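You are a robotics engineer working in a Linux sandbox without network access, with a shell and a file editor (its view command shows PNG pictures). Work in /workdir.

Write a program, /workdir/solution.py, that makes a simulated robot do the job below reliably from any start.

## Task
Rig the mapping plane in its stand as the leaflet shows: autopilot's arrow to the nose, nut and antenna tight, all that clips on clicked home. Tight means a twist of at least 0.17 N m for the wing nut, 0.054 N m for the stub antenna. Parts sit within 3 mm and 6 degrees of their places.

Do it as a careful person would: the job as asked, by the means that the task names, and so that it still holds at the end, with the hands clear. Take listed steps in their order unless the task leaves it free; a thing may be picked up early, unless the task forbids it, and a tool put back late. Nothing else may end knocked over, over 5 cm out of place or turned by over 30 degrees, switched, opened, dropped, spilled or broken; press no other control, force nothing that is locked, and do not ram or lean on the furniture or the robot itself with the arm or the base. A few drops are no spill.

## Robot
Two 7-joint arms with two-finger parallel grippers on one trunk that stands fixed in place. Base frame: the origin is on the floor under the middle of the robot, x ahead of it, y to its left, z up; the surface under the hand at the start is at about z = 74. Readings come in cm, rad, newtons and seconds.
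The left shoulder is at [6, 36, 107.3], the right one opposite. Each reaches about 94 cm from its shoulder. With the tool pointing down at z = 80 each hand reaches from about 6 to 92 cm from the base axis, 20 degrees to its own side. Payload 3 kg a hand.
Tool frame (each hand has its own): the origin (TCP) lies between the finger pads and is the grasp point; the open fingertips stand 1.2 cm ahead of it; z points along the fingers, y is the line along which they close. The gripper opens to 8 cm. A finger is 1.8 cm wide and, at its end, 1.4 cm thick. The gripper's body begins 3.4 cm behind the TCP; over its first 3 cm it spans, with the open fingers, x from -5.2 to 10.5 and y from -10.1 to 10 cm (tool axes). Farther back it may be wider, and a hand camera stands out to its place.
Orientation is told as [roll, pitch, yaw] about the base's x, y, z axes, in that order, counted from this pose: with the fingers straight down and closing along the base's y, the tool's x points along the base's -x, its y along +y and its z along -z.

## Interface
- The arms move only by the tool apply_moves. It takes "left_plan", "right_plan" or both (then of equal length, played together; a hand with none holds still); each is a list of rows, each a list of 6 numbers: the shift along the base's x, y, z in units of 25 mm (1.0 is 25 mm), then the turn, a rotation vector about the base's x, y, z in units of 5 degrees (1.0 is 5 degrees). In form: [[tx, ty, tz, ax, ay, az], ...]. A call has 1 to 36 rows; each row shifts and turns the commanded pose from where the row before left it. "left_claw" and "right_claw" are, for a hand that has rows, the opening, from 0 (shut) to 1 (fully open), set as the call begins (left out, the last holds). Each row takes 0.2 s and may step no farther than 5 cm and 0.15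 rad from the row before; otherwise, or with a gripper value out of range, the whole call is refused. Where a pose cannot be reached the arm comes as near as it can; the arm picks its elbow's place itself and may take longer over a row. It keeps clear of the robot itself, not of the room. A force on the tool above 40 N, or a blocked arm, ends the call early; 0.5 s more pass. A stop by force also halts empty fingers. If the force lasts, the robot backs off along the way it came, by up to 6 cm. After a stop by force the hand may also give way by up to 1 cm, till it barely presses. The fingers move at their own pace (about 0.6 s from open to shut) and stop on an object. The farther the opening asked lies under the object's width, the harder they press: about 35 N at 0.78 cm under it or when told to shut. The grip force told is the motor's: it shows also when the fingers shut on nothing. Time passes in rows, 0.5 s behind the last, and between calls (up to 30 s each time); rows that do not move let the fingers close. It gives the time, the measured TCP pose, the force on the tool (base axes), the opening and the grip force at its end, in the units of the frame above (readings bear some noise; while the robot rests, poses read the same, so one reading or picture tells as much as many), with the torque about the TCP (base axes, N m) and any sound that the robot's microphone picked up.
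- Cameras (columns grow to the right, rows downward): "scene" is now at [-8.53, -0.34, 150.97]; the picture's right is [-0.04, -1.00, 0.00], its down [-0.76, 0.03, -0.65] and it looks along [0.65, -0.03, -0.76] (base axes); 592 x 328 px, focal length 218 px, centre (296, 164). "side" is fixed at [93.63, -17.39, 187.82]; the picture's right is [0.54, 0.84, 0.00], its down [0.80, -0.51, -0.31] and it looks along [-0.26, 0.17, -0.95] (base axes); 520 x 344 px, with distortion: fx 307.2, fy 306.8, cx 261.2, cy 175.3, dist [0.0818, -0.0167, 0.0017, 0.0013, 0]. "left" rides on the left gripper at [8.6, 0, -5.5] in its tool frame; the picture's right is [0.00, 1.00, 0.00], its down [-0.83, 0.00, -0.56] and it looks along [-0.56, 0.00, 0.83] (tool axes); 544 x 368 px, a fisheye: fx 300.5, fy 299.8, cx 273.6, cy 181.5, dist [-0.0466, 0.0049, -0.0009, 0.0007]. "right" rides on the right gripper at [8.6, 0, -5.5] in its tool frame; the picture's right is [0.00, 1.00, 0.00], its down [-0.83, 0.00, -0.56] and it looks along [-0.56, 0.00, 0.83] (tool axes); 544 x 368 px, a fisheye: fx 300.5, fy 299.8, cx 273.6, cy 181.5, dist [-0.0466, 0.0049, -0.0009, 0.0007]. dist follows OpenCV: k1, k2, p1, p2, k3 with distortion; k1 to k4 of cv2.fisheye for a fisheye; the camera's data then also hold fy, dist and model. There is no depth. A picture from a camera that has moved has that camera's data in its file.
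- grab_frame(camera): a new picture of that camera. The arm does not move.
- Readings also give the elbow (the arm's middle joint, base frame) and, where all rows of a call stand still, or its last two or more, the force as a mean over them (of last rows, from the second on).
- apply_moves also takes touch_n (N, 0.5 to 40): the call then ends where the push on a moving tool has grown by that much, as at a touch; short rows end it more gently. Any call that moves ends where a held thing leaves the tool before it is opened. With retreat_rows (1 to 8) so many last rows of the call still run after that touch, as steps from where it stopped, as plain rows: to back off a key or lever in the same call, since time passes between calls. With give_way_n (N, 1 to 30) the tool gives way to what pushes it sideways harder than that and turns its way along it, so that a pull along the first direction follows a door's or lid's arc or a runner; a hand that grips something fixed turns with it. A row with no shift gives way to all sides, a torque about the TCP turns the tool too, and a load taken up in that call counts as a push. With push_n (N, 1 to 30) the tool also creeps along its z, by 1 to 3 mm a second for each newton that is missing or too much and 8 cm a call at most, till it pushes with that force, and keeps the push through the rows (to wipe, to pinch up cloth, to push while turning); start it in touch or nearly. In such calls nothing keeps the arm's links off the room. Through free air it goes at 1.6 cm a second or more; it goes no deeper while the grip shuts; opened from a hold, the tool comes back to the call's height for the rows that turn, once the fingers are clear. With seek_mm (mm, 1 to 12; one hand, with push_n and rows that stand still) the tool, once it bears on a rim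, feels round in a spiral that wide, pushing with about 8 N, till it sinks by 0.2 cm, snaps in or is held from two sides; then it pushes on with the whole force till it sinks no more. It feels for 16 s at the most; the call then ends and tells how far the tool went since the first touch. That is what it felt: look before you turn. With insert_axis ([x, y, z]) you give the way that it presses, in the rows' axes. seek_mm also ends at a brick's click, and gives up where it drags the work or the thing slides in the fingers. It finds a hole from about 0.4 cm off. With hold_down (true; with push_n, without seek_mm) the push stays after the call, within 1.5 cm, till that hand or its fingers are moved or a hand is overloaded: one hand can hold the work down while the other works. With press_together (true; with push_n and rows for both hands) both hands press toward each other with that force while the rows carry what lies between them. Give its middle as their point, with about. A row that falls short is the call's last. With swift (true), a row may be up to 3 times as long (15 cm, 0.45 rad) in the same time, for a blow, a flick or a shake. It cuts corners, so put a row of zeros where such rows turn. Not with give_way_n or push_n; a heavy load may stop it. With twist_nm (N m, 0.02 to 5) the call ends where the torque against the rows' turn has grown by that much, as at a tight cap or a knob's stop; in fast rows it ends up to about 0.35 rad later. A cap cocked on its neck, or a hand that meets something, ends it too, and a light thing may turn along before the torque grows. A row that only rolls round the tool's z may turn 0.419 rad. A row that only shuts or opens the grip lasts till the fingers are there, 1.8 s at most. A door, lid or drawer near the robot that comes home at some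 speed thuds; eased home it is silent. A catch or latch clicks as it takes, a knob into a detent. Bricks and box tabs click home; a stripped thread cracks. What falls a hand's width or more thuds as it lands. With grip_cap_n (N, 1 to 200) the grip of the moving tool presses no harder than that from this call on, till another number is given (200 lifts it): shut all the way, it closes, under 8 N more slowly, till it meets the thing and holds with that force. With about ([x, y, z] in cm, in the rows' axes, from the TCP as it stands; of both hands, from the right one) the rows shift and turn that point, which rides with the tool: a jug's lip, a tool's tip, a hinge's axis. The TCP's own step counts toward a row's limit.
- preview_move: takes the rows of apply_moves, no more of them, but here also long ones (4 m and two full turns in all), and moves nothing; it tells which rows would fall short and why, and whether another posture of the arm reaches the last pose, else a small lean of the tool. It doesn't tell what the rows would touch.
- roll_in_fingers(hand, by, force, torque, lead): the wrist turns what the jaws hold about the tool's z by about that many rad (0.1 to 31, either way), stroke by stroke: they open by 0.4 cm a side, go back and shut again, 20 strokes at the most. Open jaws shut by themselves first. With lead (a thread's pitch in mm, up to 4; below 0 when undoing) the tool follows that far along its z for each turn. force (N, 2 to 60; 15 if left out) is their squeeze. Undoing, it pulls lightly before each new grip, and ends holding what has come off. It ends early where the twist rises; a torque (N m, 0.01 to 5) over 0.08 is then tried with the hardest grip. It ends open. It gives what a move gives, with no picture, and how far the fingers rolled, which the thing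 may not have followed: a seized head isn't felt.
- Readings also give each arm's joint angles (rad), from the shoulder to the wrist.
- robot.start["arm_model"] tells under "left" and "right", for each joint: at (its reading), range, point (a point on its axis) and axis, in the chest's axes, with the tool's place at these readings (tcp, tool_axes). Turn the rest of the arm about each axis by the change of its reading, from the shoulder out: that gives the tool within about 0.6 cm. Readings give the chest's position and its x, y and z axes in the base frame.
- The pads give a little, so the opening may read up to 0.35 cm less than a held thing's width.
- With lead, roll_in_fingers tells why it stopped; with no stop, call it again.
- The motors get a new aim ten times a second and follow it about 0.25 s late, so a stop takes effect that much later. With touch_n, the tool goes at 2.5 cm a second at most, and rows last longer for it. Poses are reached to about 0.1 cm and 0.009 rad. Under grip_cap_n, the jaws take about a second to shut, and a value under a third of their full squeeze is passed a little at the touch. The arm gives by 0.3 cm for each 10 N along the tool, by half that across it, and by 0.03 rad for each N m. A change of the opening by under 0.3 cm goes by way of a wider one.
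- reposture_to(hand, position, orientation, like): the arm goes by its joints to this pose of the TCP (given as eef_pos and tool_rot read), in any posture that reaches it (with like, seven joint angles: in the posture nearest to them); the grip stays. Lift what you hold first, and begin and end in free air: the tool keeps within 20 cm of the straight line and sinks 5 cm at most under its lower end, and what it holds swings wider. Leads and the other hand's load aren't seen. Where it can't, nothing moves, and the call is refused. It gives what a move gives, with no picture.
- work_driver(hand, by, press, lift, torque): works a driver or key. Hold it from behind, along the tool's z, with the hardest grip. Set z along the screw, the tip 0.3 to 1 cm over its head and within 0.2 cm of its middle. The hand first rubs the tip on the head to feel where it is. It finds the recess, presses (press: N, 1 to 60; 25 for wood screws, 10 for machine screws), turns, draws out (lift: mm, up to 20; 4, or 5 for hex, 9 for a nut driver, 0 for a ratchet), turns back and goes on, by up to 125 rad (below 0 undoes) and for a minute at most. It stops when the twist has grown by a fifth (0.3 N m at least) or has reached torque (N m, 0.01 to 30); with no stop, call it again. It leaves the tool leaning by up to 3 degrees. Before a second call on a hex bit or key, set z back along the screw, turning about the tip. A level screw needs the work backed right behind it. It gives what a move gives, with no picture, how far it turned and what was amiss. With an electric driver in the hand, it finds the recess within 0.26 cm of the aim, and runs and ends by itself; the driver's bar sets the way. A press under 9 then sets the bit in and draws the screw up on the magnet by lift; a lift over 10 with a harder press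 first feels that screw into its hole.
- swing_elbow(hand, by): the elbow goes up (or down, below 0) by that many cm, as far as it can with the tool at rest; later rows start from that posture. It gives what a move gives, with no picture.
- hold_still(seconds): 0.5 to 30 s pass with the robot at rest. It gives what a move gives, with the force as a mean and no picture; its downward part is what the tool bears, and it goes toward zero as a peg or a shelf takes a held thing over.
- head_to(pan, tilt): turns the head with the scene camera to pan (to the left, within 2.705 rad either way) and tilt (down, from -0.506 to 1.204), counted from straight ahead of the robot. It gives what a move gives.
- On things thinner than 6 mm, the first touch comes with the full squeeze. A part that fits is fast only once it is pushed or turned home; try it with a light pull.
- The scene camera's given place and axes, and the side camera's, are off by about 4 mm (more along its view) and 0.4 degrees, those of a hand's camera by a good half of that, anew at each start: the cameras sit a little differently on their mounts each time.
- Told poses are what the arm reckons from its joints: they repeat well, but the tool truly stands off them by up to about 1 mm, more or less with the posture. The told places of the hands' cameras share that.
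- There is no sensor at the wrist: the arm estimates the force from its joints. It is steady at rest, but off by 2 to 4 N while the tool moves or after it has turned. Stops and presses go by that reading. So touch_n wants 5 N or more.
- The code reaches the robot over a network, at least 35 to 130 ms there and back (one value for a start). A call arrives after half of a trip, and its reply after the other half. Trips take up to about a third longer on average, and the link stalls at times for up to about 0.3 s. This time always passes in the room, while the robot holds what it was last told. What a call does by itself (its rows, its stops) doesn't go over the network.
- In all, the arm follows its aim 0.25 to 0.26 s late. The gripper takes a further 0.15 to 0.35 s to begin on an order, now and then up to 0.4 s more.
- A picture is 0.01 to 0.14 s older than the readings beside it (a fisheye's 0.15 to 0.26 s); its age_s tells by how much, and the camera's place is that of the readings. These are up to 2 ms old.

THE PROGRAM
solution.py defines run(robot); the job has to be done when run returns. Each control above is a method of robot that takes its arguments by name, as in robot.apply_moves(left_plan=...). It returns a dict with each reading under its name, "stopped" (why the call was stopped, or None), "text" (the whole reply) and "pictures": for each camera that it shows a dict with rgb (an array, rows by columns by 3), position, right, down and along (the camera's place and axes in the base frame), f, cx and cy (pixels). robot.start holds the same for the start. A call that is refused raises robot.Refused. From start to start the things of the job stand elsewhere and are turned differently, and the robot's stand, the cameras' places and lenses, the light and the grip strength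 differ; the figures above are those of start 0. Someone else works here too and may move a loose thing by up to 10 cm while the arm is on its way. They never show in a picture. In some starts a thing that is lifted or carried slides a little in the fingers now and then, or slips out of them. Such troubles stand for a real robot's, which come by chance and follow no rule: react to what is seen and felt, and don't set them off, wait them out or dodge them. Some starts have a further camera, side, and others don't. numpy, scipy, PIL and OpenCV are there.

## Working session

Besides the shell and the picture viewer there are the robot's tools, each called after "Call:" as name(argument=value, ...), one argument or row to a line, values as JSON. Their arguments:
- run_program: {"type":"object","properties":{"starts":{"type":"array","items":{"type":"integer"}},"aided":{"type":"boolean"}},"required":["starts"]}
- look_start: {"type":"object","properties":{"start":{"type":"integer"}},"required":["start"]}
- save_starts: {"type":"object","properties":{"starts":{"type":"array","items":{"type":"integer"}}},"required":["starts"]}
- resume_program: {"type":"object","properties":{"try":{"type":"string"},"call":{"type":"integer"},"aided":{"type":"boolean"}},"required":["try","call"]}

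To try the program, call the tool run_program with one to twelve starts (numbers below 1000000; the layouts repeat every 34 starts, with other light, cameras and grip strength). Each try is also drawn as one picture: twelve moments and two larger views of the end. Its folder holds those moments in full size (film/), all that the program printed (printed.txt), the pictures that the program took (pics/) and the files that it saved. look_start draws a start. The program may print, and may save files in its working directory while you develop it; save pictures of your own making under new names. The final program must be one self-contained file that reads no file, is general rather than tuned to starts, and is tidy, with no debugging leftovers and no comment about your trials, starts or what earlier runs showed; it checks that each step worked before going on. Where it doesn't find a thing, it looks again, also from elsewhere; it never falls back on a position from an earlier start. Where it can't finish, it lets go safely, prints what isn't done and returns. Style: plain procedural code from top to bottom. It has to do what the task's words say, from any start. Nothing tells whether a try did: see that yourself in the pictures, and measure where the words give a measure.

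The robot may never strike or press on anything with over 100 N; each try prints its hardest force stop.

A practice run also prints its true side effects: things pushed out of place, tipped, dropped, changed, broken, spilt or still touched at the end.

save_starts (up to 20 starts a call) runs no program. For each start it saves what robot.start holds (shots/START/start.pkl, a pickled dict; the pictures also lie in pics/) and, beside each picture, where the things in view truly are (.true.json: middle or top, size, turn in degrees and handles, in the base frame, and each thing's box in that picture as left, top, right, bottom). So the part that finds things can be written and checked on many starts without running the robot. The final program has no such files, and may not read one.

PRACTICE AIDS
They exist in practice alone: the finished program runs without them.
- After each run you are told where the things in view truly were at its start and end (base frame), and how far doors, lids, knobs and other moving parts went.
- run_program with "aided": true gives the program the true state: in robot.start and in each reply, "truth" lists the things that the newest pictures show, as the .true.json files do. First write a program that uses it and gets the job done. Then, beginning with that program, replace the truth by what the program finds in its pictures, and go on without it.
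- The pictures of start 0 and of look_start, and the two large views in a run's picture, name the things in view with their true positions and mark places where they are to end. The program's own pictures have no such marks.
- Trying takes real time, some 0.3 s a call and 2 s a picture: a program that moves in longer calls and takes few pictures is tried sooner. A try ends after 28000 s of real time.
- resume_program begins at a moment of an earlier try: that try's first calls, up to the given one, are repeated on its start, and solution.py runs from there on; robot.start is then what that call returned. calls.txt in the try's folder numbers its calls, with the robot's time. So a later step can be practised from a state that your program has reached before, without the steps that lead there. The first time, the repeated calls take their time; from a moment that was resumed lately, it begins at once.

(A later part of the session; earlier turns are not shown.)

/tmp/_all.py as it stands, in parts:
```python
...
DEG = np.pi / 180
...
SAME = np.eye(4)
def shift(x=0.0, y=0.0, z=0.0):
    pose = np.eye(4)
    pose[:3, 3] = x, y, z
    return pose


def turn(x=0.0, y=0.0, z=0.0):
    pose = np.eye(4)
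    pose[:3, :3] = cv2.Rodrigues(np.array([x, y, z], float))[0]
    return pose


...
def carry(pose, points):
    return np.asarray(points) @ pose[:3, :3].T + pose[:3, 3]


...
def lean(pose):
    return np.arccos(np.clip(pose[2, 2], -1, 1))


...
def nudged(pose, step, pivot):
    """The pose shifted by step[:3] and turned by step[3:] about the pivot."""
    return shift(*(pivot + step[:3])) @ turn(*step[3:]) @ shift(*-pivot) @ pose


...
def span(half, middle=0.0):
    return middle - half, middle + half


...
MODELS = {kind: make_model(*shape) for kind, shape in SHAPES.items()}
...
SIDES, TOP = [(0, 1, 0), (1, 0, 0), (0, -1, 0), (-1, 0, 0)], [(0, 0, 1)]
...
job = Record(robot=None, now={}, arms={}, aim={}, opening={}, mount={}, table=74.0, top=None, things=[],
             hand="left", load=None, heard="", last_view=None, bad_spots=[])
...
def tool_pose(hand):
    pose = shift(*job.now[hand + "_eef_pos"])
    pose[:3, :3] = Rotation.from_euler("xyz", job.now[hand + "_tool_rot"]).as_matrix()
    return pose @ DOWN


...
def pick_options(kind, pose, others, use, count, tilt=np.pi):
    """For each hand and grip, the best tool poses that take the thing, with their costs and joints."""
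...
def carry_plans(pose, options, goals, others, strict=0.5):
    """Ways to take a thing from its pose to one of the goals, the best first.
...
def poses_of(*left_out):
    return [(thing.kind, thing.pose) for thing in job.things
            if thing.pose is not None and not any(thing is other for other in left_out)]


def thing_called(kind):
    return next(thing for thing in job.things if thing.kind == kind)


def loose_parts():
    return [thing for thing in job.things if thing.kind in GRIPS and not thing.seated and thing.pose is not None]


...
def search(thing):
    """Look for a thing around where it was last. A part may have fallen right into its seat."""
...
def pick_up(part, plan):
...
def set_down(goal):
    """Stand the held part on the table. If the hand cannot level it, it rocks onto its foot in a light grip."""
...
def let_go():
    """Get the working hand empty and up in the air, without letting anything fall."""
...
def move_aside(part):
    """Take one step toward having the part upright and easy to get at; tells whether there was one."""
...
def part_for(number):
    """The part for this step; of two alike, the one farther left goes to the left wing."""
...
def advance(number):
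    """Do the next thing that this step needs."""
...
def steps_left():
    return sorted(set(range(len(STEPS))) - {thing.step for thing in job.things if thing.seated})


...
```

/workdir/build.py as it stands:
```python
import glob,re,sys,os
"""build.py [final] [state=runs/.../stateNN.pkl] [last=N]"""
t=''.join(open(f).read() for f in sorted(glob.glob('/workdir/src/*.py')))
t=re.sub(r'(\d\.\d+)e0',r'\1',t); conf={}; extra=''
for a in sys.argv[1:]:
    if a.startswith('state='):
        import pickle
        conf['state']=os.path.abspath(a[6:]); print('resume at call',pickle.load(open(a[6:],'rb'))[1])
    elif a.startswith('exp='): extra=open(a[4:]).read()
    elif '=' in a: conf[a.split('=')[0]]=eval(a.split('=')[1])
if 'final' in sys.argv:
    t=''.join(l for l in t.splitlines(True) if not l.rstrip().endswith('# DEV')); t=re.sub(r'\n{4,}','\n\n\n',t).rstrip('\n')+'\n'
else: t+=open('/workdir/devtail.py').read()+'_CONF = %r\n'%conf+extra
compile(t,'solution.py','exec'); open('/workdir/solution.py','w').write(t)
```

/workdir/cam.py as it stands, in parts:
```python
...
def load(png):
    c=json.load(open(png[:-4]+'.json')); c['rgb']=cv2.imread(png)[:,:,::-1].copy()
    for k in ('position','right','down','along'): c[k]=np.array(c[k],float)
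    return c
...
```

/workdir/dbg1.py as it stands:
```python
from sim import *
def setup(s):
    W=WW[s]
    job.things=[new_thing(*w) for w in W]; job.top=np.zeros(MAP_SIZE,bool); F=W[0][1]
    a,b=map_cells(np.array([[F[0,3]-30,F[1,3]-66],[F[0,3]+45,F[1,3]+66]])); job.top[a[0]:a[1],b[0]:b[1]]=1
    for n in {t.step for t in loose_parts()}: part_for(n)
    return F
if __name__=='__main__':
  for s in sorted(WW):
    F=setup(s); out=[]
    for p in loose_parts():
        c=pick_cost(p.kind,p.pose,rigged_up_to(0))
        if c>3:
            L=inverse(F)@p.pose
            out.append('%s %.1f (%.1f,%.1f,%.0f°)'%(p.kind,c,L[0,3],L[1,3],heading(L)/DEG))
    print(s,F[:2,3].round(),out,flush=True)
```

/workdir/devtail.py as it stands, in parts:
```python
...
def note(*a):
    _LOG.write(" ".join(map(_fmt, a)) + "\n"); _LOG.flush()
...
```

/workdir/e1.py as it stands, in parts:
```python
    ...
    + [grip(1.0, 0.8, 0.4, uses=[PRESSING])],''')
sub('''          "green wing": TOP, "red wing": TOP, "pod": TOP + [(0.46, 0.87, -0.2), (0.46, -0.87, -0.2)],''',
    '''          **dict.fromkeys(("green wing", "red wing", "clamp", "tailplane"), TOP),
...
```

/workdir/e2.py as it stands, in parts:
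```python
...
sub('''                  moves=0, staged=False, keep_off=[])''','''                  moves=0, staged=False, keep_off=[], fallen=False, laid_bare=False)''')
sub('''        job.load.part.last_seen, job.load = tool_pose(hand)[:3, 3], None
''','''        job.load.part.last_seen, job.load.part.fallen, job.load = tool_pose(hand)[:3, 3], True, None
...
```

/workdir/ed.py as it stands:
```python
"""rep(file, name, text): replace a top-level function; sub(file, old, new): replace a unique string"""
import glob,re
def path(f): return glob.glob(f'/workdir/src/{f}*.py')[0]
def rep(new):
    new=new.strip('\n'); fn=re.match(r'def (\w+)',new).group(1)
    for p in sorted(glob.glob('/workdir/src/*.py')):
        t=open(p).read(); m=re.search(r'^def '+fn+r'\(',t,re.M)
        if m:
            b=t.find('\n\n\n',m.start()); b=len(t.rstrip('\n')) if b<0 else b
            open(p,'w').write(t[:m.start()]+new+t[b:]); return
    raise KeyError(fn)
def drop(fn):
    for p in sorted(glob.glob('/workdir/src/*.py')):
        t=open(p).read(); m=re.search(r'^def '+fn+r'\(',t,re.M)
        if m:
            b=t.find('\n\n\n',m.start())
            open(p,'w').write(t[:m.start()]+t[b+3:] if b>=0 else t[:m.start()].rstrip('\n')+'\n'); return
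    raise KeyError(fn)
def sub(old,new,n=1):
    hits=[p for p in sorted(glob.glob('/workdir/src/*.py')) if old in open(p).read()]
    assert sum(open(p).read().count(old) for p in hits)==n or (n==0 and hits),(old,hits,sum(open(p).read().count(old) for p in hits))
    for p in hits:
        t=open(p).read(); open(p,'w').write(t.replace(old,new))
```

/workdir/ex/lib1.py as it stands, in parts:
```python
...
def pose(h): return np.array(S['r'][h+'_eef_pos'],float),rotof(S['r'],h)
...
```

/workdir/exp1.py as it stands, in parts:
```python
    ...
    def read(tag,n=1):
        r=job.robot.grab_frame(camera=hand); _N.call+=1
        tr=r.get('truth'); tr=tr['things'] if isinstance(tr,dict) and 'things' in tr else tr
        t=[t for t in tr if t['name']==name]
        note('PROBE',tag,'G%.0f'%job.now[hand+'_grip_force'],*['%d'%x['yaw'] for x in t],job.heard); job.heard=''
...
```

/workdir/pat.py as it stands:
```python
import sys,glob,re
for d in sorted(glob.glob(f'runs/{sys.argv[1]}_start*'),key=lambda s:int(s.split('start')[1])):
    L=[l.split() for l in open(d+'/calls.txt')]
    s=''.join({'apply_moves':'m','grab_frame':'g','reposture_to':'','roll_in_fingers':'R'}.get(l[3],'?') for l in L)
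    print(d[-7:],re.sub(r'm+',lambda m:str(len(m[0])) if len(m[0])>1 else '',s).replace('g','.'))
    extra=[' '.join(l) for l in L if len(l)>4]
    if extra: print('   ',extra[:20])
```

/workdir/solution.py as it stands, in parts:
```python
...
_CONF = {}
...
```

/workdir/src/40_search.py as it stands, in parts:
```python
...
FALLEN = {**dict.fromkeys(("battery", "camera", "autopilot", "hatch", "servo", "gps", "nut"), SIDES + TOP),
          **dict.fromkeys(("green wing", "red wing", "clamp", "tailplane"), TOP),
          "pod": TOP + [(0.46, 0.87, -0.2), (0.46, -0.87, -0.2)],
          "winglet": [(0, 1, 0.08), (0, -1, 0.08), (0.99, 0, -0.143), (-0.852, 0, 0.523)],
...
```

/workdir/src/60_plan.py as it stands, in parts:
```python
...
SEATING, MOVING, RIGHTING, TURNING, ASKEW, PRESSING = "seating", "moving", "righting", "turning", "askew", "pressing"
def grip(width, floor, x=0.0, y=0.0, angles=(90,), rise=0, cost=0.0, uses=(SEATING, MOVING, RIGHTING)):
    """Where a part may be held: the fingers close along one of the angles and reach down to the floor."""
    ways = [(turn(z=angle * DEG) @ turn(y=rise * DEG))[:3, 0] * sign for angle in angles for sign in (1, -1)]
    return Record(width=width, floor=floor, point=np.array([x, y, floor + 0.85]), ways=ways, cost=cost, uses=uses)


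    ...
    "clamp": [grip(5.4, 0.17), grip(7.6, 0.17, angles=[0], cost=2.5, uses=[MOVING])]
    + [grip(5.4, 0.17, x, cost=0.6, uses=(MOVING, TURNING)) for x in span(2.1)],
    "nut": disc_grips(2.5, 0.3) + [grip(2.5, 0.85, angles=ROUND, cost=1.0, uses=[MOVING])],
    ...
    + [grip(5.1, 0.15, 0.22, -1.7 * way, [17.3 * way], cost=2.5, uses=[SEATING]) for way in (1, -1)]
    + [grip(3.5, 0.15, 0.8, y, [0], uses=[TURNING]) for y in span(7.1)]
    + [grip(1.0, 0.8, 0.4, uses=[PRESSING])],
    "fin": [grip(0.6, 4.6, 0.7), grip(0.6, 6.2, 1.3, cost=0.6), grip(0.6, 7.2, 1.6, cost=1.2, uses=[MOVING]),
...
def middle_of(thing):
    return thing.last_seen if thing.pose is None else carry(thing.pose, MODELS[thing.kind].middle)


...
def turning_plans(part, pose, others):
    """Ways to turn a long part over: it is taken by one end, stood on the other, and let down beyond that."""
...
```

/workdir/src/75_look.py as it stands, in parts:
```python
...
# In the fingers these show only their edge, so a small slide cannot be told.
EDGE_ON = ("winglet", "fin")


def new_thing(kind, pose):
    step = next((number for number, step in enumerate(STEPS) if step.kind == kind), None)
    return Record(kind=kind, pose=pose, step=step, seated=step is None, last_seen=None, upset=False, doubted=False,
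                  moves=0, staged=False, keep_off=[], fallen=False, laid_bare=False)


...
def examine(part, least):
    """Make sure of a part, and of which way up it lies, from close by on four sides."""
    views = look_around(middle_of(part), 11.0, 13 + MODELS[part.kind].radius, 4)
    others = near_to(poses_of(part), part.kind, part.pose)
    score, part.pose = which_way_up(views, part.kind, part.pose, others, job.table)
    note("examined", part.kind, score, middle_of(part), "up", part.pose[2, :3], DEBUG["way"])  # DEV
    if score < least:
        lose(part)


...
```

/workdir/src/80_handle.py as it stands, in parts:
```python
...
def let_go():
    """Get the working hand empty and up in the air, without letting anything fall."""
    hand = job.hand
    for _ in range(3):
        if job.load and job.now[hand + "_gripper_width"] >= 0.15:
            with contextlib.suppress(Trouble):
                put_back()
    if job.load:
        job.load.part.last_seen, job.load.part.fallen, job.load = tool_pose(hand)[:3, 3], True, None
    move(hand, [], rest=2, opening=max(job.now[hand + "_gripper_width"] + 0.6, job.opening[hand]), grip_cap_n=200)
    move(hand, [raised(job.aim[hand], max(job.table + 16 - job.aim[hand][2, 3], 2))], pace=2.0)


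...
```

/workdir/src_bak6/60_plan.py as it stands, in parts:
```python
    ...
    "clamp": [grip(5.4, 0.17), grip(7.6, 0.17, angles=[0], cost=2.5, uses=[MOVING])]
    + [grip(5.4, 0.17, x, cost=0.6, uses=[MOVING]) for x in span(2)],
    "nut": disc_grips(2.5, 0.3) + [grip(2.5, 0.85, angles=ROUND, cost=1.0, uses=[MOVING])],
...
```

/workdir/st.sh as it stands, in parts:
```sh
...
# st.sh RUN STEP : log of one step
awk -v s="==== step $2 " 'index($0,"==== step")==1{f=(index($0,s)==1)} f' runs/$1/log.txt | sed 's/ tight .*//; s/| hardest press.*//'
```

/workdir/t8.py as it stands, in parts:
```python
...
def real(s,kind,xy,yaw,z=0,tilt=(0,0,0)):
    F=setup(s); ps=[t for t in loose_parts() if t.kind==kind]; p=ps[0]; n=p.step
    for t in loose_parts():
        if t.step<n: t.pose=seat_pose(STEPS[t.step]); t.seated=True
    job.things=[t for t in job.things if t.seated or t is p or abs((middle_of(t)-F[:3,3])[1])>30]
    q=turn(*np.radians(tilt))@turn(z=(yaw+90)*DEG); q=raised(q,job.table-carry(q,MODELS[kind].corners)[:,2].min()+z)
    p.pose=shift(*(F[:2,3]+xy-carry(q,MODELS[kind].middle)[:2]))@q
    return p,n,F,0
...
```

View /workdir/v/a2.png

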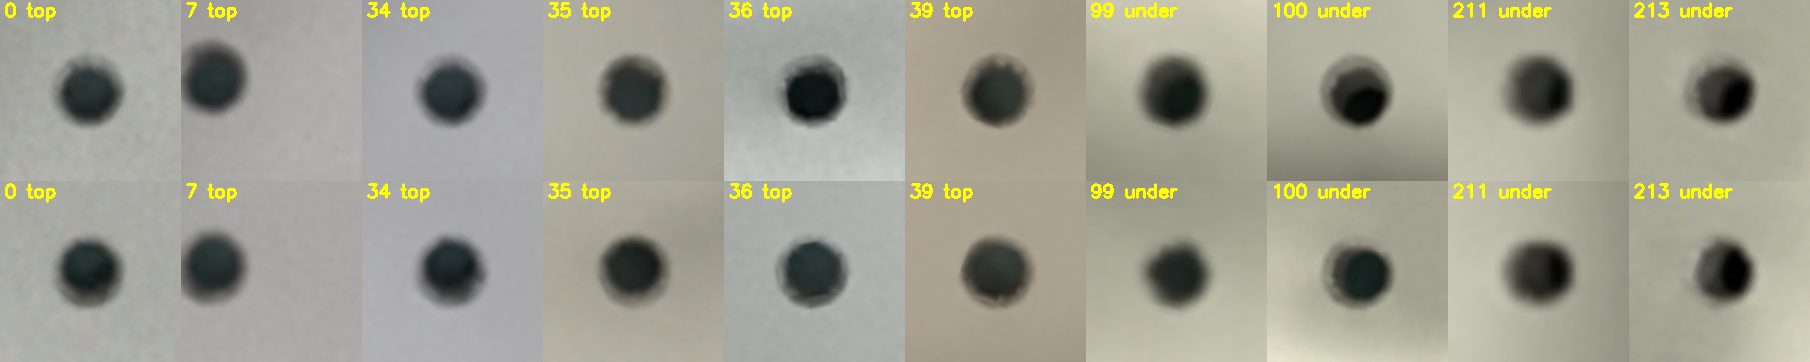

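```bash
cd /workdir && pkill -f t7.py; python - <<'E'
from ed import *
import re
sub('''    + [grip(5.4, 0.17, x, cost=0.6, uses=(MOVING, TURNING)) for x in span(2.1)],''','''    + [grip(5.4, 0.17, x, cost=0.6, uses=[MOVING]) for x in span(2)],''')
sub('''    + [grip(3.5, 0.15, 0.8, y, [0], uses=[TURNING]) for y in span(7.1)]
''','')
sub('''          **dict.fromkeys(("green wing", "red wing", "clamp", "tailplane"), TOP),
          "pod": TOP + [(0.46, 0.87, -0.2), (0.46, -0.87, -0.2)],''','''          "green wing": TOP, "red wing": TOP, "pod": TOP + [(0.46, 0.87, -0.2), (0.46, -0.87, -0.2)],''')
rep(re.search(r'def turning_plans.*?\n\n\n',open('src_bak6/60_plan.py').read(),re.S)[0])
sub('keep_off=[], fallen=False, laid_bare=False)','keep_off=[], laid_bare=False)')
sub('''job.load.part.last_seen, job.load.part.fallen, job.load = tool_pose(hand)[:3, 3], True, None''','''job.load.part.last_seen, job.load = tool_pose(hand)[:3, 3], None''')
sub('''    note("examined", part.kind''','''    if part.kind in PLATES and lean(part.pose) > 90 * DEG:
        part.pose = nudged(part.pose, np.r_[0, 0, 0, np.pi * part.pose[:3, 0]], middle_of(part))
    note("examined", part.kind''')
sub('''EDGE_ON = ("winglet", "fin")
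''','''EDGE_ON = ("winglet", "fin")

# These are the same on both faces.
PLATES = ("clamp", "tailplane")
''')
E
python pat.py 026 | grep 'art153\|tart72\|art163\|tart75' | cut -c1-420; grep -h "pick tailplane" runs/0[12]*/log.txt | awk '{print $6,$7,$8, $10}' | sort | uniq -c; grep -h -A12 "pick tailplane.*w 5.10" runs/0[12]*/log.txt | grep 'pick\|claw=0.0\|TROUBLE' | cut -c1-150
```

```text
start72 ............2..4..10...4..7...4..7.2..4.5...4..7.2..4..8.2..10...4.5...4..7.2..4.5.2..4.5.2..4..7.2..4..7...4.3.3RRR4R2...4..7...4.5.2..4..7.2..4.5.2..4..7...4..8...4..7...4..7...9.......5.......3.......3.......3.......3.......3.......3.......3.......3
start75 ............2..4..7.2..4.5...4..7...4..7...4..7.2..4.5..3..............3.............2.........4.5..3.........4..7...4.5.2..9....2....2....2.3..2..4.5...4..7......4.5.2..4.5...4.5.3..4..7.....2.....9.............4..7.3.......3.......3.......3.......3.......3.......3.......3.......3.......3
tart153 ............2..4..7...3.........4..7...4.5...6..7.2..4.5...4.5...10.2..4.5...4.5.......4.5.......4..7...4..7...4.5...4..7.2..9....2.....8.....2.....4.5...3....2.....4.4.....2.....4..7..3........4.......2.........4..7...4..3RRR4R2...4..7.2..4..7...4.5...4..7.3..4..7.2..4..7.2..4..7...13...4.5...4..6.3.3.........9.........4.........4.........4.........4.7..2.....4..7...4..3RR4R4R2.
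tart163 ............2..4..7...4..7.2..4.5...4..7.2..4..7.2..4..7.2..4..7.2..4.5...10...4.5...4.5...4.5...4..7.3.......3....2.....4.5...16...7.2..4......9.......3....2...3....2...3....2...5....2...3.3...2...3
     50 [0.00 -1.00 1.00] 5.00
     82 [0.00 0.00 1.00] 5.00
      5 [0.00 1.00 1.00] 5.00
      2 [0.22 -1.70 1.00] 5.10
     37 [0.22 1.70 1.00] 5.10
      4 [0.80 -7.10 1.00] 3.50
      2 [0.80 7.10 1.00] 3.50
pick tailplane right cost 15.80 [0.22 1.70 1.00] w 5.10  tilt 41.00 to [86.56 -0.06 82.74] lean 0.48 9.08
  #89 178s r 2 claw=0.0 [85.91 -21.37 75.83] F [1.2 0.3 1.3] w 4.91 G25
pick tailplane right cost 16.03 [0.22 1.70 1.00] w 5.10  tilt 41.00 to [86.51 -0.03 82.78] lean 0.14 9.07
  #118 235s r 2 claw=0.0 [55.15 -38.89 75.66] F [0.5 -0.5 -0.6] w 4.95 G24
pick tailplane right cost 15.16 [0.22 1.70 1.00] w 5.10  tilt 36.00 to [86.47 0.02 82.98] lean 0.21 11.07
  #149 296s r 2 claw=0.0 [54.86 -38.78 75.70] F [-0.1 -0.8 -0.1] w 4.99 G24
pick tailplane right cost 15.20 [0.22 1.70 1.00] w 5.10  tilt 36.00 to [86.52 0.04 82.98] lean 0.21 11.06
  #177 355s r 2 claw=0.0 [55.32 -39.19 75.65] F [-0.1 -0.2 -0.6] w 4.95 G24
pick tailplane right cost 15.28 [0.22 1.70 1.00] w 5.10  tilt 41.00 to [86.52 0.03 82.82] lean 0.25 9.06
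  #207 416s r 2 claw=0.0 [54.98 -38.82 75.70] F [0.3 0.5 1.2] w 4.99 G24
pick tailplane right cost 15.28 [0.22 1.70 1.00] w 5.10  tilt 36.00 to [86.53 0.01 83.01] lean 0.13 11.06
  #239 487s r 2 claw=0.0 [53.06 -36.89 75.68] F [-0.8 -0.8 0.0] w 4.99 G24
pick tailplane right cost 15.02 [0.22 1.70 1.00] w 5.10  tilt 36.00 to [86.56 0.01 83.00] lean 0.17 11.06
  #267 545s r 2 claw=0.0 [53.13 -36.82 75.59] F [0.5 -1.4 1.2] w 4.99 G24
pick tailplane right cost 15.30 [0.22 1.70 1.00] w 5.10  tilt 36.00 to [86.51 0.08 83.01] lean 0.20 11.06
  #297 605s r 2 claw=0.0 [53.21 -37.01 75.62] F [0.4 0.7 2.1] w 4.99 G24
pick tailplane right cost 15.38 [0.22 1.70 1.00] w 5.10  tilt 36.00 to [86.57 0.08 83.01] lean 0.22 11.05
  #327 665s r 2 claw=0.0 [53.20 -37.08 75.68] F [-1.5 0.6 0.7] w 4.99 G24
pick tailplane right cost 15.29 [0.22 1.70 1.00] w 5.10  tilt 36.00 to [86.51 0.05 83.02] lean 0.19 11.05
  #355 724s r 2 claw=0.0 [52.92 -37.23 75.64] F [0.1 0.5 -0.9] w 4.99 G24
pick tailplane right cost 9.67 [0.22 1.70 1.00] w 5.10  tilt 36.00 to [86.44 -5.10 82.17] lean 0.12 3.95
  #38 63s r 2 claw=0.0 [84.92 -35.81 75.67] F [-1.6 0.4 0.6] w 4.96 G21
pick tailplane right cost 10.70 [0.22 1.70 1.00] w 5.10  tilt 36.00 to [86.38 -4.84 82.22] lean 0.15 3.93
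TROUBLE the tailplane is not where it was
pick tailplane right cost 10.66 [0.22 1.70 1.00] w 5.10  tilt 36.00 to [86.38 -4.84 82.22] lean 0.11 3.93
  #124 240s r 2 claw=0.0 [79.46 -34.31 75.65] F [0.8 -2.1 3.1] w 4.87 G21
pick tailplane right cost 10.66 [0.22 1.70 1.00] w 5.10  tilt 36.00 to [86.38 -4.80 82.26] lean 0.05 3.92
  #157 305s r 2 claw=0.0 [79.31 -34.45 75.66] F [1.6 -0.7 1.0] w 4.87 G21
pick tailplane right cost 10.70 [0.22 1.70 1.00] w 5.10  tilt 36.00 to [86.43 -4.84 82.25] lean 0.05 3.92
  #188 367s r 2 claw=0.0 [79.41 -34.33 75.65] F [0.0 0.2 3.4] w 4.87 G20
pick tailplane right cost 10.65 [0.22 1.70 1.00] w 5.10  tilt 36.00 to [86.37 -4.81 82.25] lean 0.07 3.91
  #219 430s r 2 claw=0.0 [79.59 -34.67 75.69] F [-0.5 -0.4 0.2] w 4.99 G21
pick tailplane right cost 10.77 [0.22 1.70 1.00] w 5.10  tilt 36.00 to [86.44 -4.72 82.28] lean 0.11 3.90
  #250 492s r 2 claw=0.0 [79.41 -34.58 75.65] F [0.7 -0.4 1.4] w 4.87 G21
pick tailplane right cost 10.71 [0.22 1.70 1.00] w 5.10  tilt 36.00 to [86.40 -4.78 82.25] lean 0.09 3.90
  #281 555s r 2 claw=0.0 [79.56 -34.35 75.68] F [0.5 -0.5 0.8] w 4.87 G21
pick tailplane right cost 10.69 [0.22 1.70 1.00] w 5.10  tilt 36.00 to [86.39 -4.83 82.23] lean 0.03 3.89
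  #312 618s r 2 claw=0.0 [79.76 -34.35 75.60] F [0.0 -1.2 -0.7] w 4.99 G21
pick tailplane right cost 10.71 [0.22 1.70 1.00] w 5.10  tilt 36.00 to [86.41 -4.81 82.23] lean 0.03 3.88
  #343 681s r 2 claw=0.0 [79.71 -34.38 75.57] F [1.4 -0.1 -0.2] w 4.93 G21
pick tailplane right cost 14.32 [0.22 1.70 1.00] w 5.10  tilt 41.00 to [86.45 0.00 82.69] lean 0.18 8.81
  #65 141s r 2 claw=0.0 [84.99 -36.14 75.60] F [1.7 -0.7 0.2] w 4.96 G21
pick tailplane right cost 14.69 [0.22 1.70 1.00] w 5.10  tilt 36.00 to [86.47 0.18 82.84] lean 0.15 10.81
  #97 210s r 2 claw=0.0 [80.20 -30.74 75.71] F [-1.9 0.6 -1.1] w 4.96 G21
pick tailplane right cost 14.71 [0.22 1.70 1.00] w 5.10  tilt 36.00 to [86.47 0.20 82.85] lean 0.03 10.82
  #128 273s r 2 claw=0.0 [80.11 -30.82 75.67] F [1.2 0.4 0.1] w 4.99 G21
pick tailplane right cost 14.73 [0.22 1.70 1.00] w 5.10  tilt 36.00 to [86.50 0.15 82.85] lean 0.09 10.82
  #159 336s r 2 claw=0.0 [79.94 -30.58 75.72] F [-0.6 -0.9 0.2] w 4.96 G21
pick tailplane right cost 14.75 [0.22 1.70 1.00] w 5.10  tilt 36.00 to [86.50 0.18 82.86] lean 0.23 10.82
  #192 402s r 2 claw=0.0 [79.90 -30.66 75.75] F [-1.1 -0.1 2.1] w 4.99 G20
pick tailplane right cost 14.01 [0.22 1.70 1.00] w 5.10  tilt 36.00 to [86.47 0.22 82.88] lean 0.08 10.82
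  #223 465s r 2 claw=0.0 [79.35 -30.63 75.59] F [0.3 -0.3 -0.2] w 4.96 G21
pick tailplane right cost 14.34 [0.22 1.70 1.00] w 5.10  tilt 36.00 to [86.49 0.22 82.89] lean 0.11 10.82
  #254 526s r 2 claw=0.0 [79.38 -30.46 75.64] F [-1.1 0.6 0.1] w 4.99 G21
pick tailplane right cost 14.35 [0.22 1.70 1.00] w 5.10  tilt 36.00 to [86.51 0.17 82.88] lean 0.04 10.82
  #285 588s r 2 claw=0.0 [79.35 -30.47 75.63] F [-0.4 1.4 -1.0] w 4.96 G21
pick tailplane right cost 14.32 [0.22 1.70 1.00] w 5.10  tilt 36.00 to [86.50 0.17 82.90] lean 0.07 10.82
  #316 650s r 2 claw=0.0 [79.36 -30.60 75.69] F [0.9 1.4 0.5] w 4.93 G21
pick tailplane right cost 14.33 [0.22 1.70 1.00] w 5.10  tilt 36.00 to [86.49 0.21 82.91] lean 0.11 10.82
  #347 713s r 2 claw=0.0 [79.51 -30.59 75.62] F [0.7 0.7 -0.5] w 4.99 G20
pick tailplane right cost 5.88 [0.22 1.70 1.00] w 5.10  tilt 16.01 to [71.48 0.13 81.85] lean 0.72 0.34
  #26 33s r 2 claw=0.0 [75.10 -20.24 75.43] F [-1.5 -1.2 2.0] w 4.99 G28
pick tailplane right cost 14.66 [0.22 1.70 1.00] w 5.10  tilt 30.00 to [86.49 -0.18 83.10] lean 0.09 12.95
  #540 1052s r 2 claw=0.0 [85.57 -57.54 75.69] F [1.4 1.8 3.5] w 4.92 G34
pick tailplane right cost 9.99 [0.22 1.70 1.00] w 5.10  tilt 36.00 to [86.50 -5.06 82.24] lean 0.06 3.94
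  #600 1220s r 2 claw=0.0 [65.42 -58.45 75.58] F [-0.8 -2.0 -1.1] w 4.99 G21
pick tailplane left cost 17.21 [0.22 -1.70 1.00] w 5.10  tilt 46.86 to [86.50 0.14 82.75] lean 10.69 9.16
  #706 1676s l 2 claw=0.0 [86.44 -1.50 84.67] F [2.1 -1.0 1.4] w 4.92 G35
pick tailplane right cost 20.80 [0.22 1.70 1.00] w 5.10  tilt 36.00 to [86.57 0.05 82.98] lean 0.02 10.83
  #532 1093s r 2 claw=0.0 [55.61 -56.53 75.61] F [0.7 -0.4 -0.5] w 4.94 G44
pick tailplane right cost 20.71 [0.22 1.70 1.00] w 5.10  tilt 36.00 to [86.46 -0.23 82.85] lean 0.20 11.06
  #555 1147s r 2 claw=0.0 [55.18 -59.24 75.54] F [0.0 0.4 -1.4] w 4.95 G36
pick tailplane right cost 3.79 [0.22 -1.70 1.00] w 5.10  tilt 8.00 to [71.63 9.87 81.91] lean 0.27 0.25
  #416 889s r 2 claw=0.0 [82.98 -20.34 75.51] F [1.3 -0.1 -1.0] w 5.02 G37
pick tailplane right cost 20.56 [0.22 1.70 1.00] w 5.10  tilt 36.00 to [86.44 -0.11 82.85] lean 0.00 10.92
  #570 1124s r 2 claw=0.0 [52.74 -59.13 75.56] F [2.1 -0.5 -0.5] w 4.97 G40
pick tailplane right cost 11.97 [0.22 1.70 1.00] w 5.10  tilt 36.00 to [86.41 -5.08 82.31] lean 0.03 3.90
  #527 1071s r 2 claw=0.0 [65.47 -58.72 75.55] F [-0.1 -2.4 0.3] w 4.98 G25
```

```bash
cd /workdir && (nice -n 15 python t7.py "range(0,150)" > t7a.log 2>&1 &); cat > t16.py <<'E'
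from t8 import *
def go(*a):
    p,n,F,down=real(*a); job.bad_spots=[]; have={t.step for t in job.things}; print(a,F[0,3].round(),end=' '); t=time.time()
    for k in range(14):
        try: q=p.pose; advance(min(set(steps_left())&have))
        except Trouble as e:
            if job.bad_spots: print('FAIL',e); break
            p.pose=q; job.bad_spots=[SAME]*3; print('noway',end=' ')
        if p.seated: print('ok %.0fs'%(time.time()-t)); break
if __name__=='__main__':
  for a in [(5,'servo',(3,18),0),(5,'servo',(-3.5,18),0),(5,'servo',(4.5,8),0),(5,'nut',(3.3,18),0),(5,'nut',(-3.5,15),0),(5,'clamp',(4.5,18),0),(5,'clamp',(-5,-12),0),(5,'tailplane',(4.5,-17),90),(5,'tailplane',(11,9),0)]: go(*a)
E
python t16.py
```

```text
(5, 'servo', (3, 18), 0) 51.0 [SLIDE servo 13 o0 UNDER t50] [servo t0] ok 5s
(5, 'servo', (-3.5, 18), 0) 51.0 [SLIDE servo 4 o0 UNDER t50] [servo t46] ok 15s
(5, 'servo', (4.5, 8), 0) 51.0 [SLIDE servo 24 o0 UNDER t46] ok 2s
(5, 'nut', (3.3, 18), 0) 51.0 [SLIDE nut 13 o0 UNDER t46] ok 8s
(5, 'nut', (-3.5, 15), 0) 51.0 [SLIDE nut 9 o0 UNDER t47] ok 11s
(5, 'clamp', (4.5, 18), 0) 51.0 [SLIDE clamp 18 o0  t27] ok 13s
(5, 'clamp', (-5, -12), 0) 51.0 [SLIDE clamp 13 o0  t27] ok 17s
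(5, 'tailplane', (4.5, -17), 90) 51.0 [SLIDE tailplane 13 o0  t37] ok 11s
(5, 'tailplane', (11, 9), 0) 51.0 [SLIDE tailplane 24 o0  t27] ok 3s
```

```bash
cd /workdir && cat > exp8.py <<'E'
_CASES={5:[('servo',(3,18),0),('clamp',(-5,-12),0),('tailplane',(12,-14),20)],
        39:[('nut',(-6.1,5.5),0),('servo',(4.5,8),0)],
        3:[('clamp',(6.5,-9.0),119),('nut',(3.3,18),0)],
        7:[('nut',(5.5,-5.6),0),('tailplane',(4.7,-18),0)],
        1:[('clamp',(5.5,7.5),0),('nut',(-3.5,15),0),('tailplane',(-5,-17),0)]}[_START]
_K={'servo':9,'clamp':7,'nut':8,'tailplane':15}
_CONF['steps']=sorted({5,6}|{_K[c[0]] for c in _CASES}|({7} if any(c[0]=='nut' for c in _CASES) else set()))
_wbs=would_be_shut_in; _placed=[]
def would_be_shut_in(part, number):
    return part.step in _CONF['steps'] and (part.upset or not any(part is p for p in _placed)) and _wbs(part,number)
_b2=begin
def begin(robot):
    _b2(robot); F=thing_called('fuselage').pose
    for kind,xy,yaw in _CASES:
        p=part_for(_K[kind]); goals=[(shift(*F[:2,3]+xy,job.table+.2)@turn(z=(yaw+a)*DEG),0) for a in (range(0,360,30) if kind=='nut' else (0,180))]
        for _ in range(8):
          try:
            for t in job.things:
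                if t.pose is None and t.last_seen is not None: search(t)
            near=[o for o in loose_parts() if o is not p and not any(o is q for q in _placed) and KDTree(carry(o.pose,MODELS[o.kind].skin)[:,:2]).query(carry(goals[0][0],MODELS[kind].skin)[::9,:2])[0].min()<1.5]
            if near: move_aside(near[0]); continue
            plans=carry_plans(p.pose,pick_options(kind,p.pose,poses_of(p),MOVING,60),goals,poses_of(p))
            if not plans:
                if p.moves: note('CANNOT PLACE',kind); break
                move_aside(p); continue
            pick_up(p,plans[0]); set_down(plans[0].goal); _placed.append(p); note('PLACED',kind); break
          except Trouble as e: note('TROUBLE',e); let_go()
E
python build.py exp=exp8.py
```

```text
(no output)
```

Call:
run_program(
  starts=[5,39,3,7,1],
)

```text
start 5: the program ran to its end; ended at 472 s after 284 calls; force stops 0; side effects: none; picture: runs/028_start5/film.png
truly, at the start (base frame, cm): plane battery middle [39.9, 30.3, 75.7], turned -53.0 degrees; mapping camera middle [34.0, 14.8, 75.7], turned -151.0 degrees; autopilot middle [36.4, 23.0, 75.6], turned 178.0 degrees; red-banded wing middle [45.1, -38.6, 76.0], turned -17.0 degrees; wing servo middle [54.9, 17.2, 75.4], turned 11.0 degrees; green-banded wing middle [42.2, 58.8, 76.0], turned -46.0 degrees; wing servo middle [55.0, 26.6, 75.4], turned -94.0 degrees; wing clamp middle [64.3, 17.2, 74.4], turned -146.0 degrees; tailplane middle [65.6, -29.8, 74.4], turned 81.0 degrees; bay hatch middle [64.8, 43.5, 75.6], turned -99.0 degrees; gps puck middle [42.4, 16.3, 74.7], turned -137.0 degrees; wing nut middle [42.5, 40.1, 74.7], turned 26.0 degrees; tail fin middle [81.0, -19.0, 78.1], turned -152.0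 degrees; stub antenna middle [61.3, -3.0, 77.0], turned 8.0 degrees; motor pod middle [30.1, -8.2, 75.7], turned -116.0 degrees; motor pod middle [45.1, -17.6, 75.7], turned 131.0 degrees
truly, at the end (base frame, cm): plane battery middle [39.9, 30.3, 75.7], turned -53.0 degrees; mapping camera middle [34.0, 14.8, 75.7], turned -151.0 degrees; autopilot middle [36.4, 23.0, 75.6], turned 178.0 degrees; red-banded wing middle [50.5, -9.3, 83.7], turned -90.0 degrees; green-banded wing middle [50.6, 19.2, 83.7], turned -90.0 degrees; wing servo middle [50.0, 21.5, 85.3], turned -90.0 degrees; wing clamp middle [50.6, 5.0, 84.2], turned -90.0 degrees; tailplane middle [66.6, 5.0, 82.4], turned -90.0 degrees; bay hatch middle [64.8, 43.5, 75.6], turned -99.0 degrees; gps puck middle [42.4, 16.3, 74.7], turned -137.0 degrees; wing nut middle [42.5, 40.1, 74.7], turned 26.0 degrees; tail fin middle [81.0, -19.0, 78.1], turned -152.0 degrees; stub antenna middle [74.0, -40.1, 77.0], turned -23.0 degrees; motor pod middle [30.1, -8.2, 75.7], turned -116.0 degrees; motor pod middle [45.1, -17.6, 75.7], turned 131.0 degrees; winglet middle [63.8, 31.6, 76.7], turned -85.0 degrees
The plane is rigged.

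start 39: the program ran to its end; ended at 495 s after 189 calls; force stops 0; side effects: none; picture: runs/028_start39/film.png
truly, at the start (base frame, cm): plane battery middle [39.9, 30.3, 75.7], turned -53.0 degrees; mapping camera middle [34.0, 14.8, 75.7], turned -151.0 degrees; autopilot middle [36.4, 23.0, 75.6], turned 178.0 degrees; red-banded wing middle [45.1, -38.6, 76.0], turned -17.0 degrees; wing servo middle [54.9, 17.2, 75.4], turned 11.0 degrees; green-banded wing middle [42.2, 58.8, 76.0], turned -46.0 degrees; wing servo middle [55.0, 26.6, 75.4], turned -94.0 degrees; wing clamp middle [64.3, 17.2, 74.4], turned -146.0 degrees; tailplane middle [65.6, -29.8, 74.4], turned 81.0 degrees; bay hatch middle [64.8, 43.5, 75.6], turned -99.0 degrees; gps puck middle [42.4, 16.3, 74.7], turned -137.0 degrees; wing nut middle [42.5, 40.1, 74.7], turned 26.0 degrees; tail fin middle [81.0, -19.0, 78.1], turned -152.0 degrees; stub antenna middle [61.3, -3.0, 77.0], turned 8.0 degrees; motor pod middle [30.1, -8.2, 75.7], turned -116.0 degrees; motor pod middle [45.1, -17.6, 75.7], turned 131.0 degrees
truly, at the end (base frame, cm): plane battery middle [39.9, 30.3, 75.7], turned -53.0 degrees; mapping camera middle [34.0, 14.8, 75.7], turned -151.0 degrees; autopilot middle [36.4, 23.0, 75.6], turned 178.0 degrees; red-banded wing middle [50.6, -9.3, 83.7], turned -90.0 degrees; wing servo middle [54.9, 17.2, 75.4], turned 11.0 degrees; green-banded wing middle [50.6, 19.2, 83.7], turned -90.0 degrees; wing servo middle [50.0, 21.4, 85.3], turned -91.0 degrees; wing clamp middle [50.5, 5.0, 84.2], turned -90.0 degrees; tailplane middle [65.6, -29.8, 74.4], turned 81.0 degrees; bay hatch middle [64.8, 43.5, 75.6], turned -99.0 degrees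; gps puck middle [42.4, 16.3, 74.7], turned -137.0 degrees; wing nut middle [50.5, 5.0, 85.3], turned -60.0 degrees; tail fin middle [81.0, -19.0, 78.1], turned -152.0 degrees; stub antenna middle [61.3, -3.0, 77.0], turned 8.0 degrees; motor pod middle [30.1, -8.2, 75.7], turned -116.0 degrees; motor pod middle [45.1, -17.6, 75.7], turned 131.0 degrees
The plane is rigged.

start 3: the program ran to its end; ended at 437 s after 183 calls; force stops 0; side effects: none; picture: runs/028_start3/film.png
truly, at the start (base frame, cm): plane battery middle [45.0, 17.6, 75.7], turned -84.0 degrees; mapping camera middle [65.7, 23.2, 75.7], turned 92.0 degrees; autopilot middle [45.5, 23.0, 75.6], turned -93.0 degrees; red-banded wing middle [53.7, -53.2, 75.9], turned -58.0 degrees; wing servo middle [50.3, 10.3, 75.4], turned 62.0 degrees; green-banded wing middle [40.5, 46.3, 75.9], turned -169.0 degrees; wing servo middle [36.8, 18.5, 75.4], turned 8.0 degrees; wing clamp middle [73.3, 26.2, 74.4], turned 164.0 degrees; tailplane middle [74.9, -21.9, 74.4], turned -90.0 degrees; bay hatch middle [68.2, 46.2, 75.6], turned -100.0 degrees; gps puck middle [40.3, 29.0, 74.7], turned -60.0 degrees; wing nut middle [63.9, 28.2, 74.7], turned -7.0 degrees; tail fin middle [83.9, -29.5, 78.1], turned -58.0 degrees; stub antenna middle [58.0, -30.9, 77.0], turned 119.0 degrees; motor pod middle [32.2, -13.3, 75.7], turned 160.0 degrees; motor pod middle [45.5, -28.1, 75.7], turned 18.0 degrees
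truly, at the end (base frame, cm): plane battery middle [45.0, 17.6, 75.7], turned -84.0 degrees; mapping camera middle [65.7, 23.2, 75.7], turned 92.0 degrees; autopilot middle [45.5, 23.0, 75.6], turned -93.0 degrees; red-banded wing middle [55.6, -14.3, 83.7], turned -90.0 degrees; wing servo middle [50.3, 10.3, 75.4], turned 62.0 degrees; green-banded wing middle [55.7, 14.2, 83.7], turned -91.0 degrees; wing servo middle [36.8, 18.5, 75.4], turned 8.0 degrees; wing clamp middle [55.5, 0.0, 84.2], turned 90.0 degrees; tailplane middle [74.9, -21.9, 74.4], turned -90.0 degrees; bay hatch middle [68.2, 46.2, 75.6], turned -100.0 degrees; gps puck middle [40.3, 29.0, 74.7], turned -60.0 degrees; wing nut middle [55.5, 0.0, 85.3], turned -126.0 degrees; tail fin middle [83.9, -29.5, 78.1], turned -58.0 degrees; stub antenna middle [58.0, -30.9, 77.0], turned 119.0 degrees; motor pod middle [32.2, -13.3, 75.7], turned 160.0 degrees; motor pod middle [45.5, -28.1, 75.7], turned 18.0 degrees
The plane is rigged.

start 7: the program ran to its end; ended at 617 s after 260 calls; force stops 0; side effects: none; picture: runs/028_start7/film.png
truly, at the start (base frame, cm): plane battery middle [47.9, 8.4, 75.7], turned -165.0 degrees; mapping camera middle [71.5, 5.7, 75.7], turned 76.0 degrees; autopilot middle [55.4, 14.8, 75.6], turned 164.0 degrees; red-banded wing middle [65.0, -50.6, 76.7], turned 141.0 degrees; wing servo middle [76.3, 6.4, 75.4], turned 92.0 degrees; green-banded wing middle [57.6, 36.1, 76.6], turned -106.0 degrees; wing servo middle [49.9, -13.2, 75.4], turned -106.0 degrees; wing clamp middle [76.4, 16.4, 74.4], turned 128.0 degrees; tailplane middle [89.0, -33.5, 74.4], turned 29.0 degrees; bay hatch middle [90.8, 31.3, 75.6], turned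 133.0 degrees; wing nut middle [57.0, 5.2, 74.7], turned 3.0 degrees; tail fin middle [78.0, -14.0, 78.1], turned -27.0 degrees; stub antenna middle [47.5, -31.4, 77.0], turned -19.0 degrees; motor pod middle [59.9, -19.3, 75.7], turned -103.0 degrees; motor pod middle [44.5, -21.8, 75.7], turned 105.0 degrees; winglet middle [72.7, -21.2, 76.7], turned -114.0 degrees
truly, at the end (base frame, cm): plane battery middle [47.9, 8.4, 75.7], turned -165.0 degrees; mapping camera middle [71.5, 5.7, 75.7], turned 76.0 degrees; autopilot middle [55.4, 14.8, 75.6], turned 164.0 degrees; red-banded wing middle [65.7, -19.2, 83.7], turned -90.0 degrees; wing servo middle [76.3, 6.4, 75.4], turned 92.0 degrees; green-banded wing middle [65.6, 9.3, 83.7], turned -90.0 degrees; wing servo middle [49.9, -13.2, 75.4], turned -106.0 degrees; wing clamp middle [65.6, -5.0, 84.2], turned 90.0 degrees; tailplane middle [81.6, -5.0, 82.4], turned -91.0 degrees; bay hatch middle [90.8, 31.3, 75.6], turned 133.0 degrees; gps puck middle [60.3, 41.4, 74.7], turned -54.0 degrees; wing nut middle [65.6, -5.0, 85.3], turned -92.0 degrees; tail fin middle [78.0, -14.0, 78.1], turned -27.0 degrees; stub antenna middle [47.5, -31.4, 77.0], turned -19.0 degrees; motor pod middle [59.9, -19.3, 75.7], turned -103.0 degrees; motor pod middle [44.5, -21.8, 75.7], turned 105.0 degrees
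The plane is rigged.

start 1: the program ran to its end; ended at 575 s after 239 calls; force stops 0; side effects: none; picture: runs/028_start1/film.png
truly, at the start (base frame, cm): plane battery middle [39.5, 27.8, 75.7], turned 30.0 degrees; mapping camera middle [52.4, 20.3, 75.7], turned -76.0 degrees; autopilot middle [44.2, 6.8, 75.6], turned 10.0 degrees; red-banded wing middle [61.4, -56.2, 76.3], turned -123.0 degrees; wing servo middle [69.4, 10.6, 75.4], turned 124.0 degrees; green-banded wing middle [79.6, 41.1, 76.1], turned -169.0 degrees; wing servo middle [49.5, 29.8, 75.4], turned -97.0 degrees; wing clamp middle [79.3, 11.5, 74.4], turned 171.0 degrees; tailplane middle [78.3, -30.8, 74.4], turned -86.0 degrees; bay hatch middle [69.1, 21.8, 75.6], turned 15.0 degrees; gps puck middle [48.6, 12.6, 74.7], turned -85.0 degrees; wing nut middle [69.8, 5.0, 74.7], turned 76.0 degrees; tail fin middle [61.1, -34.9, 78.1], turned -78.0 degrees; stub antenna middle [65.4, -14.3, 77.0], turned -149.0 degrees; motor pod middle [40.5, -16.3, 75.7], turned 54.0 degrees; motor pod middle [42.0, -35.3, 75.7], turned -86.0 degrees
truly, at the end (base frame, cm): plane battery middle [39.5, 27.8, 75.7], turned 30.0 degrees; mapping camera middle [52.4, 20.3, 75.7], turned -76.0 degrees; autopilot middle [44.2, 6.8, 75.6], turned 10.0 degrees; red-banded wing middle [60.6, -19.3, 83.7], turned -90.0 degrees; wing servo middle [69.4, 10.6, 75.4], turned 124.0 degrees; green-banded wing middle [60.5, 9.2, 83.7], turned -90.0 degrees; wing servo middle [49.5, 29.8, 75.4], turned -97.0 degrees; wing clamp middle [60.5, -5.0, 84.2], turned 90.0 degrees; tailplane middle [76.6, -5.1, 82.4], turned -90.0 degrees; bay hatch middle [69.1, 21.8, 75.6], turned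 15.0 degrees; gps puck middle [48.6, 12.6, 74.7], turned -85.0 degrees; wing nut middle [60.6, -5.0, 85.3], turned -132.0 degrees; tail fin middle [61.1, -34.9, 78.1], turned -78.0 degrees; stub antenna middle [65.4, -14.3, 77.0], turned -149.0 degrees; motor pod middle [40.5, -16.3, 75.7], turned 54.0 degrees; motor pod middle [42.0, -35.3, 75.7], turned -86.0 degrees
The plane is rigged.
```

```bash
cd /workdir; for s in 5 39 3 7 1; do echo == $s; grep 'PLACE\|TROUBLE\|^slid\|TAKE OFF\|^pick\|examined\|==== step' runs/028_start$s/log.txt | sed 's/^pick \([a-z ]*\) cost \([-0-9.]*\).*/pick \1 \2/; s/==== step \([0-9]*\).*/#\1/; s/examined \([a-z]* [0-9.]* \[[^]]*\]\).*/ex \1/' | cut -c1-110 | tr '\n' ';'; echo; done; grep BAD t7a.log; wc -l t7a.log
```

```text
== 5
pick servo left 1.03;PLACED servo;pick clamp left -2.36;CANNOT PLACE clamp;pick winglet left -1.07;ex winglet 0.70 [63.82 31.66 76.74];pick winglet right -2.73;pick antenna right -2.00;pick tailplane right 0.09;PLACED tailplane;#5;pick servo left -1.77;pick green wing left 0.72;TROUBLE stopped in row 7 (left hand): the held thing left the tool; the commanded pose is now the measured one;examined green wing 0.77 [44.42 57.81 76.13] up [0.09 -0.06 0.99] ((0.54 0) (0.38 177) (0.10 1) (0.09 178) (0.;pick green wing left 0.73;#6;pick tailplane right -1.95;pick red wing right 1.42;#7;pick clamp left 1.46;#9;pick servo left 0.44;#15;pick tailplane right 1.53;
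== 39
pick nut left -2.24;TROUBLE the nut is not where it was;ex nut 0.94 [49.68 44.01 74.69];CANNOT PLACE nut;pick servo left -2.31;CANNOT PLACE servo;#5;pick clamp left -2.36;pick green wing left 0.71;#6;pick red wing right 1.59;#7;pick clamp left 1.47;TROUBLE stopped in row 4 (left hand): the held thing left the tool; the commanded pose is now the measured one;pick clamp left 2.40;#8;pick nut left 2.15;#9;pick servo left 0.41;
== 3
pick winglet left -1.44;pick clamp left 2.30;PLACED clamp;pick nut left 1.46;PLACED nut;#5;pick nut left -1.94;pick green wing left 2.79;#6;pick clamp right -1.14;pick red wing right 0.52;#7;pick clamp right 1.27;#8;pick nut left 1.40;
== 7
pick nut left -0.83;CANNOT PLACE nut;pick winglet right -0.23;pick tailplane right -0.76;CANNOT PLACE tailplane;#5;pick clamp left -2.41;pick green wing left 0.38;#6;pick red wing right 0.32;#7;pick clamp left 1.86;#8;pick nut left 1.33;TROUBLE the gps is not where it was;ex gps 1.11 [60.24 41.38 74.68];pick nut left 1.33;#15;pick tailplane right 3.71;TROUBLE stopped in row 7 (right hand): the held thing left the tool; the commanded pose is now the measured on;ex tailplane 0.86 [83.69 -36.11 74.29];pick tailplane right -1.82;pick tailplane right 3.27;
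== 1
pick nut left -2.36;pick clamp left 0.44;CANNOT PLACE clamp;pick nut left 2.21;PLACED nut;pick tailplane right -0.08;CANNOT PLACE tailplane;#5;pick green wing left 0.46;#6;pick red wing right 0.39;#7;pick clamp left 1.52;#8;slide nut right [-4.00 0.00 0.00] entry [-2.00 0.00 0.00] 0.00 tilt 47.20;slid 0.08;ex nut 0.94 [54.22 10.04 74.62];pick nut right 1.27;pick nut right 1.27;#15;pick tailplane right 1.54;
1 x0=71 antenna [ 0.  -1.   0.1] [6. 9.] noway !!FAIL  2s BAD
6 x0=70 fin [ 1.  0. -0.] [20.  5.] noway !!FAIL  3s BAD
75 x0=65 tailplane [-0. -0. -1.] [ 6. 14.] noway !!FAIL  13s BAD
113 t7a.log
```

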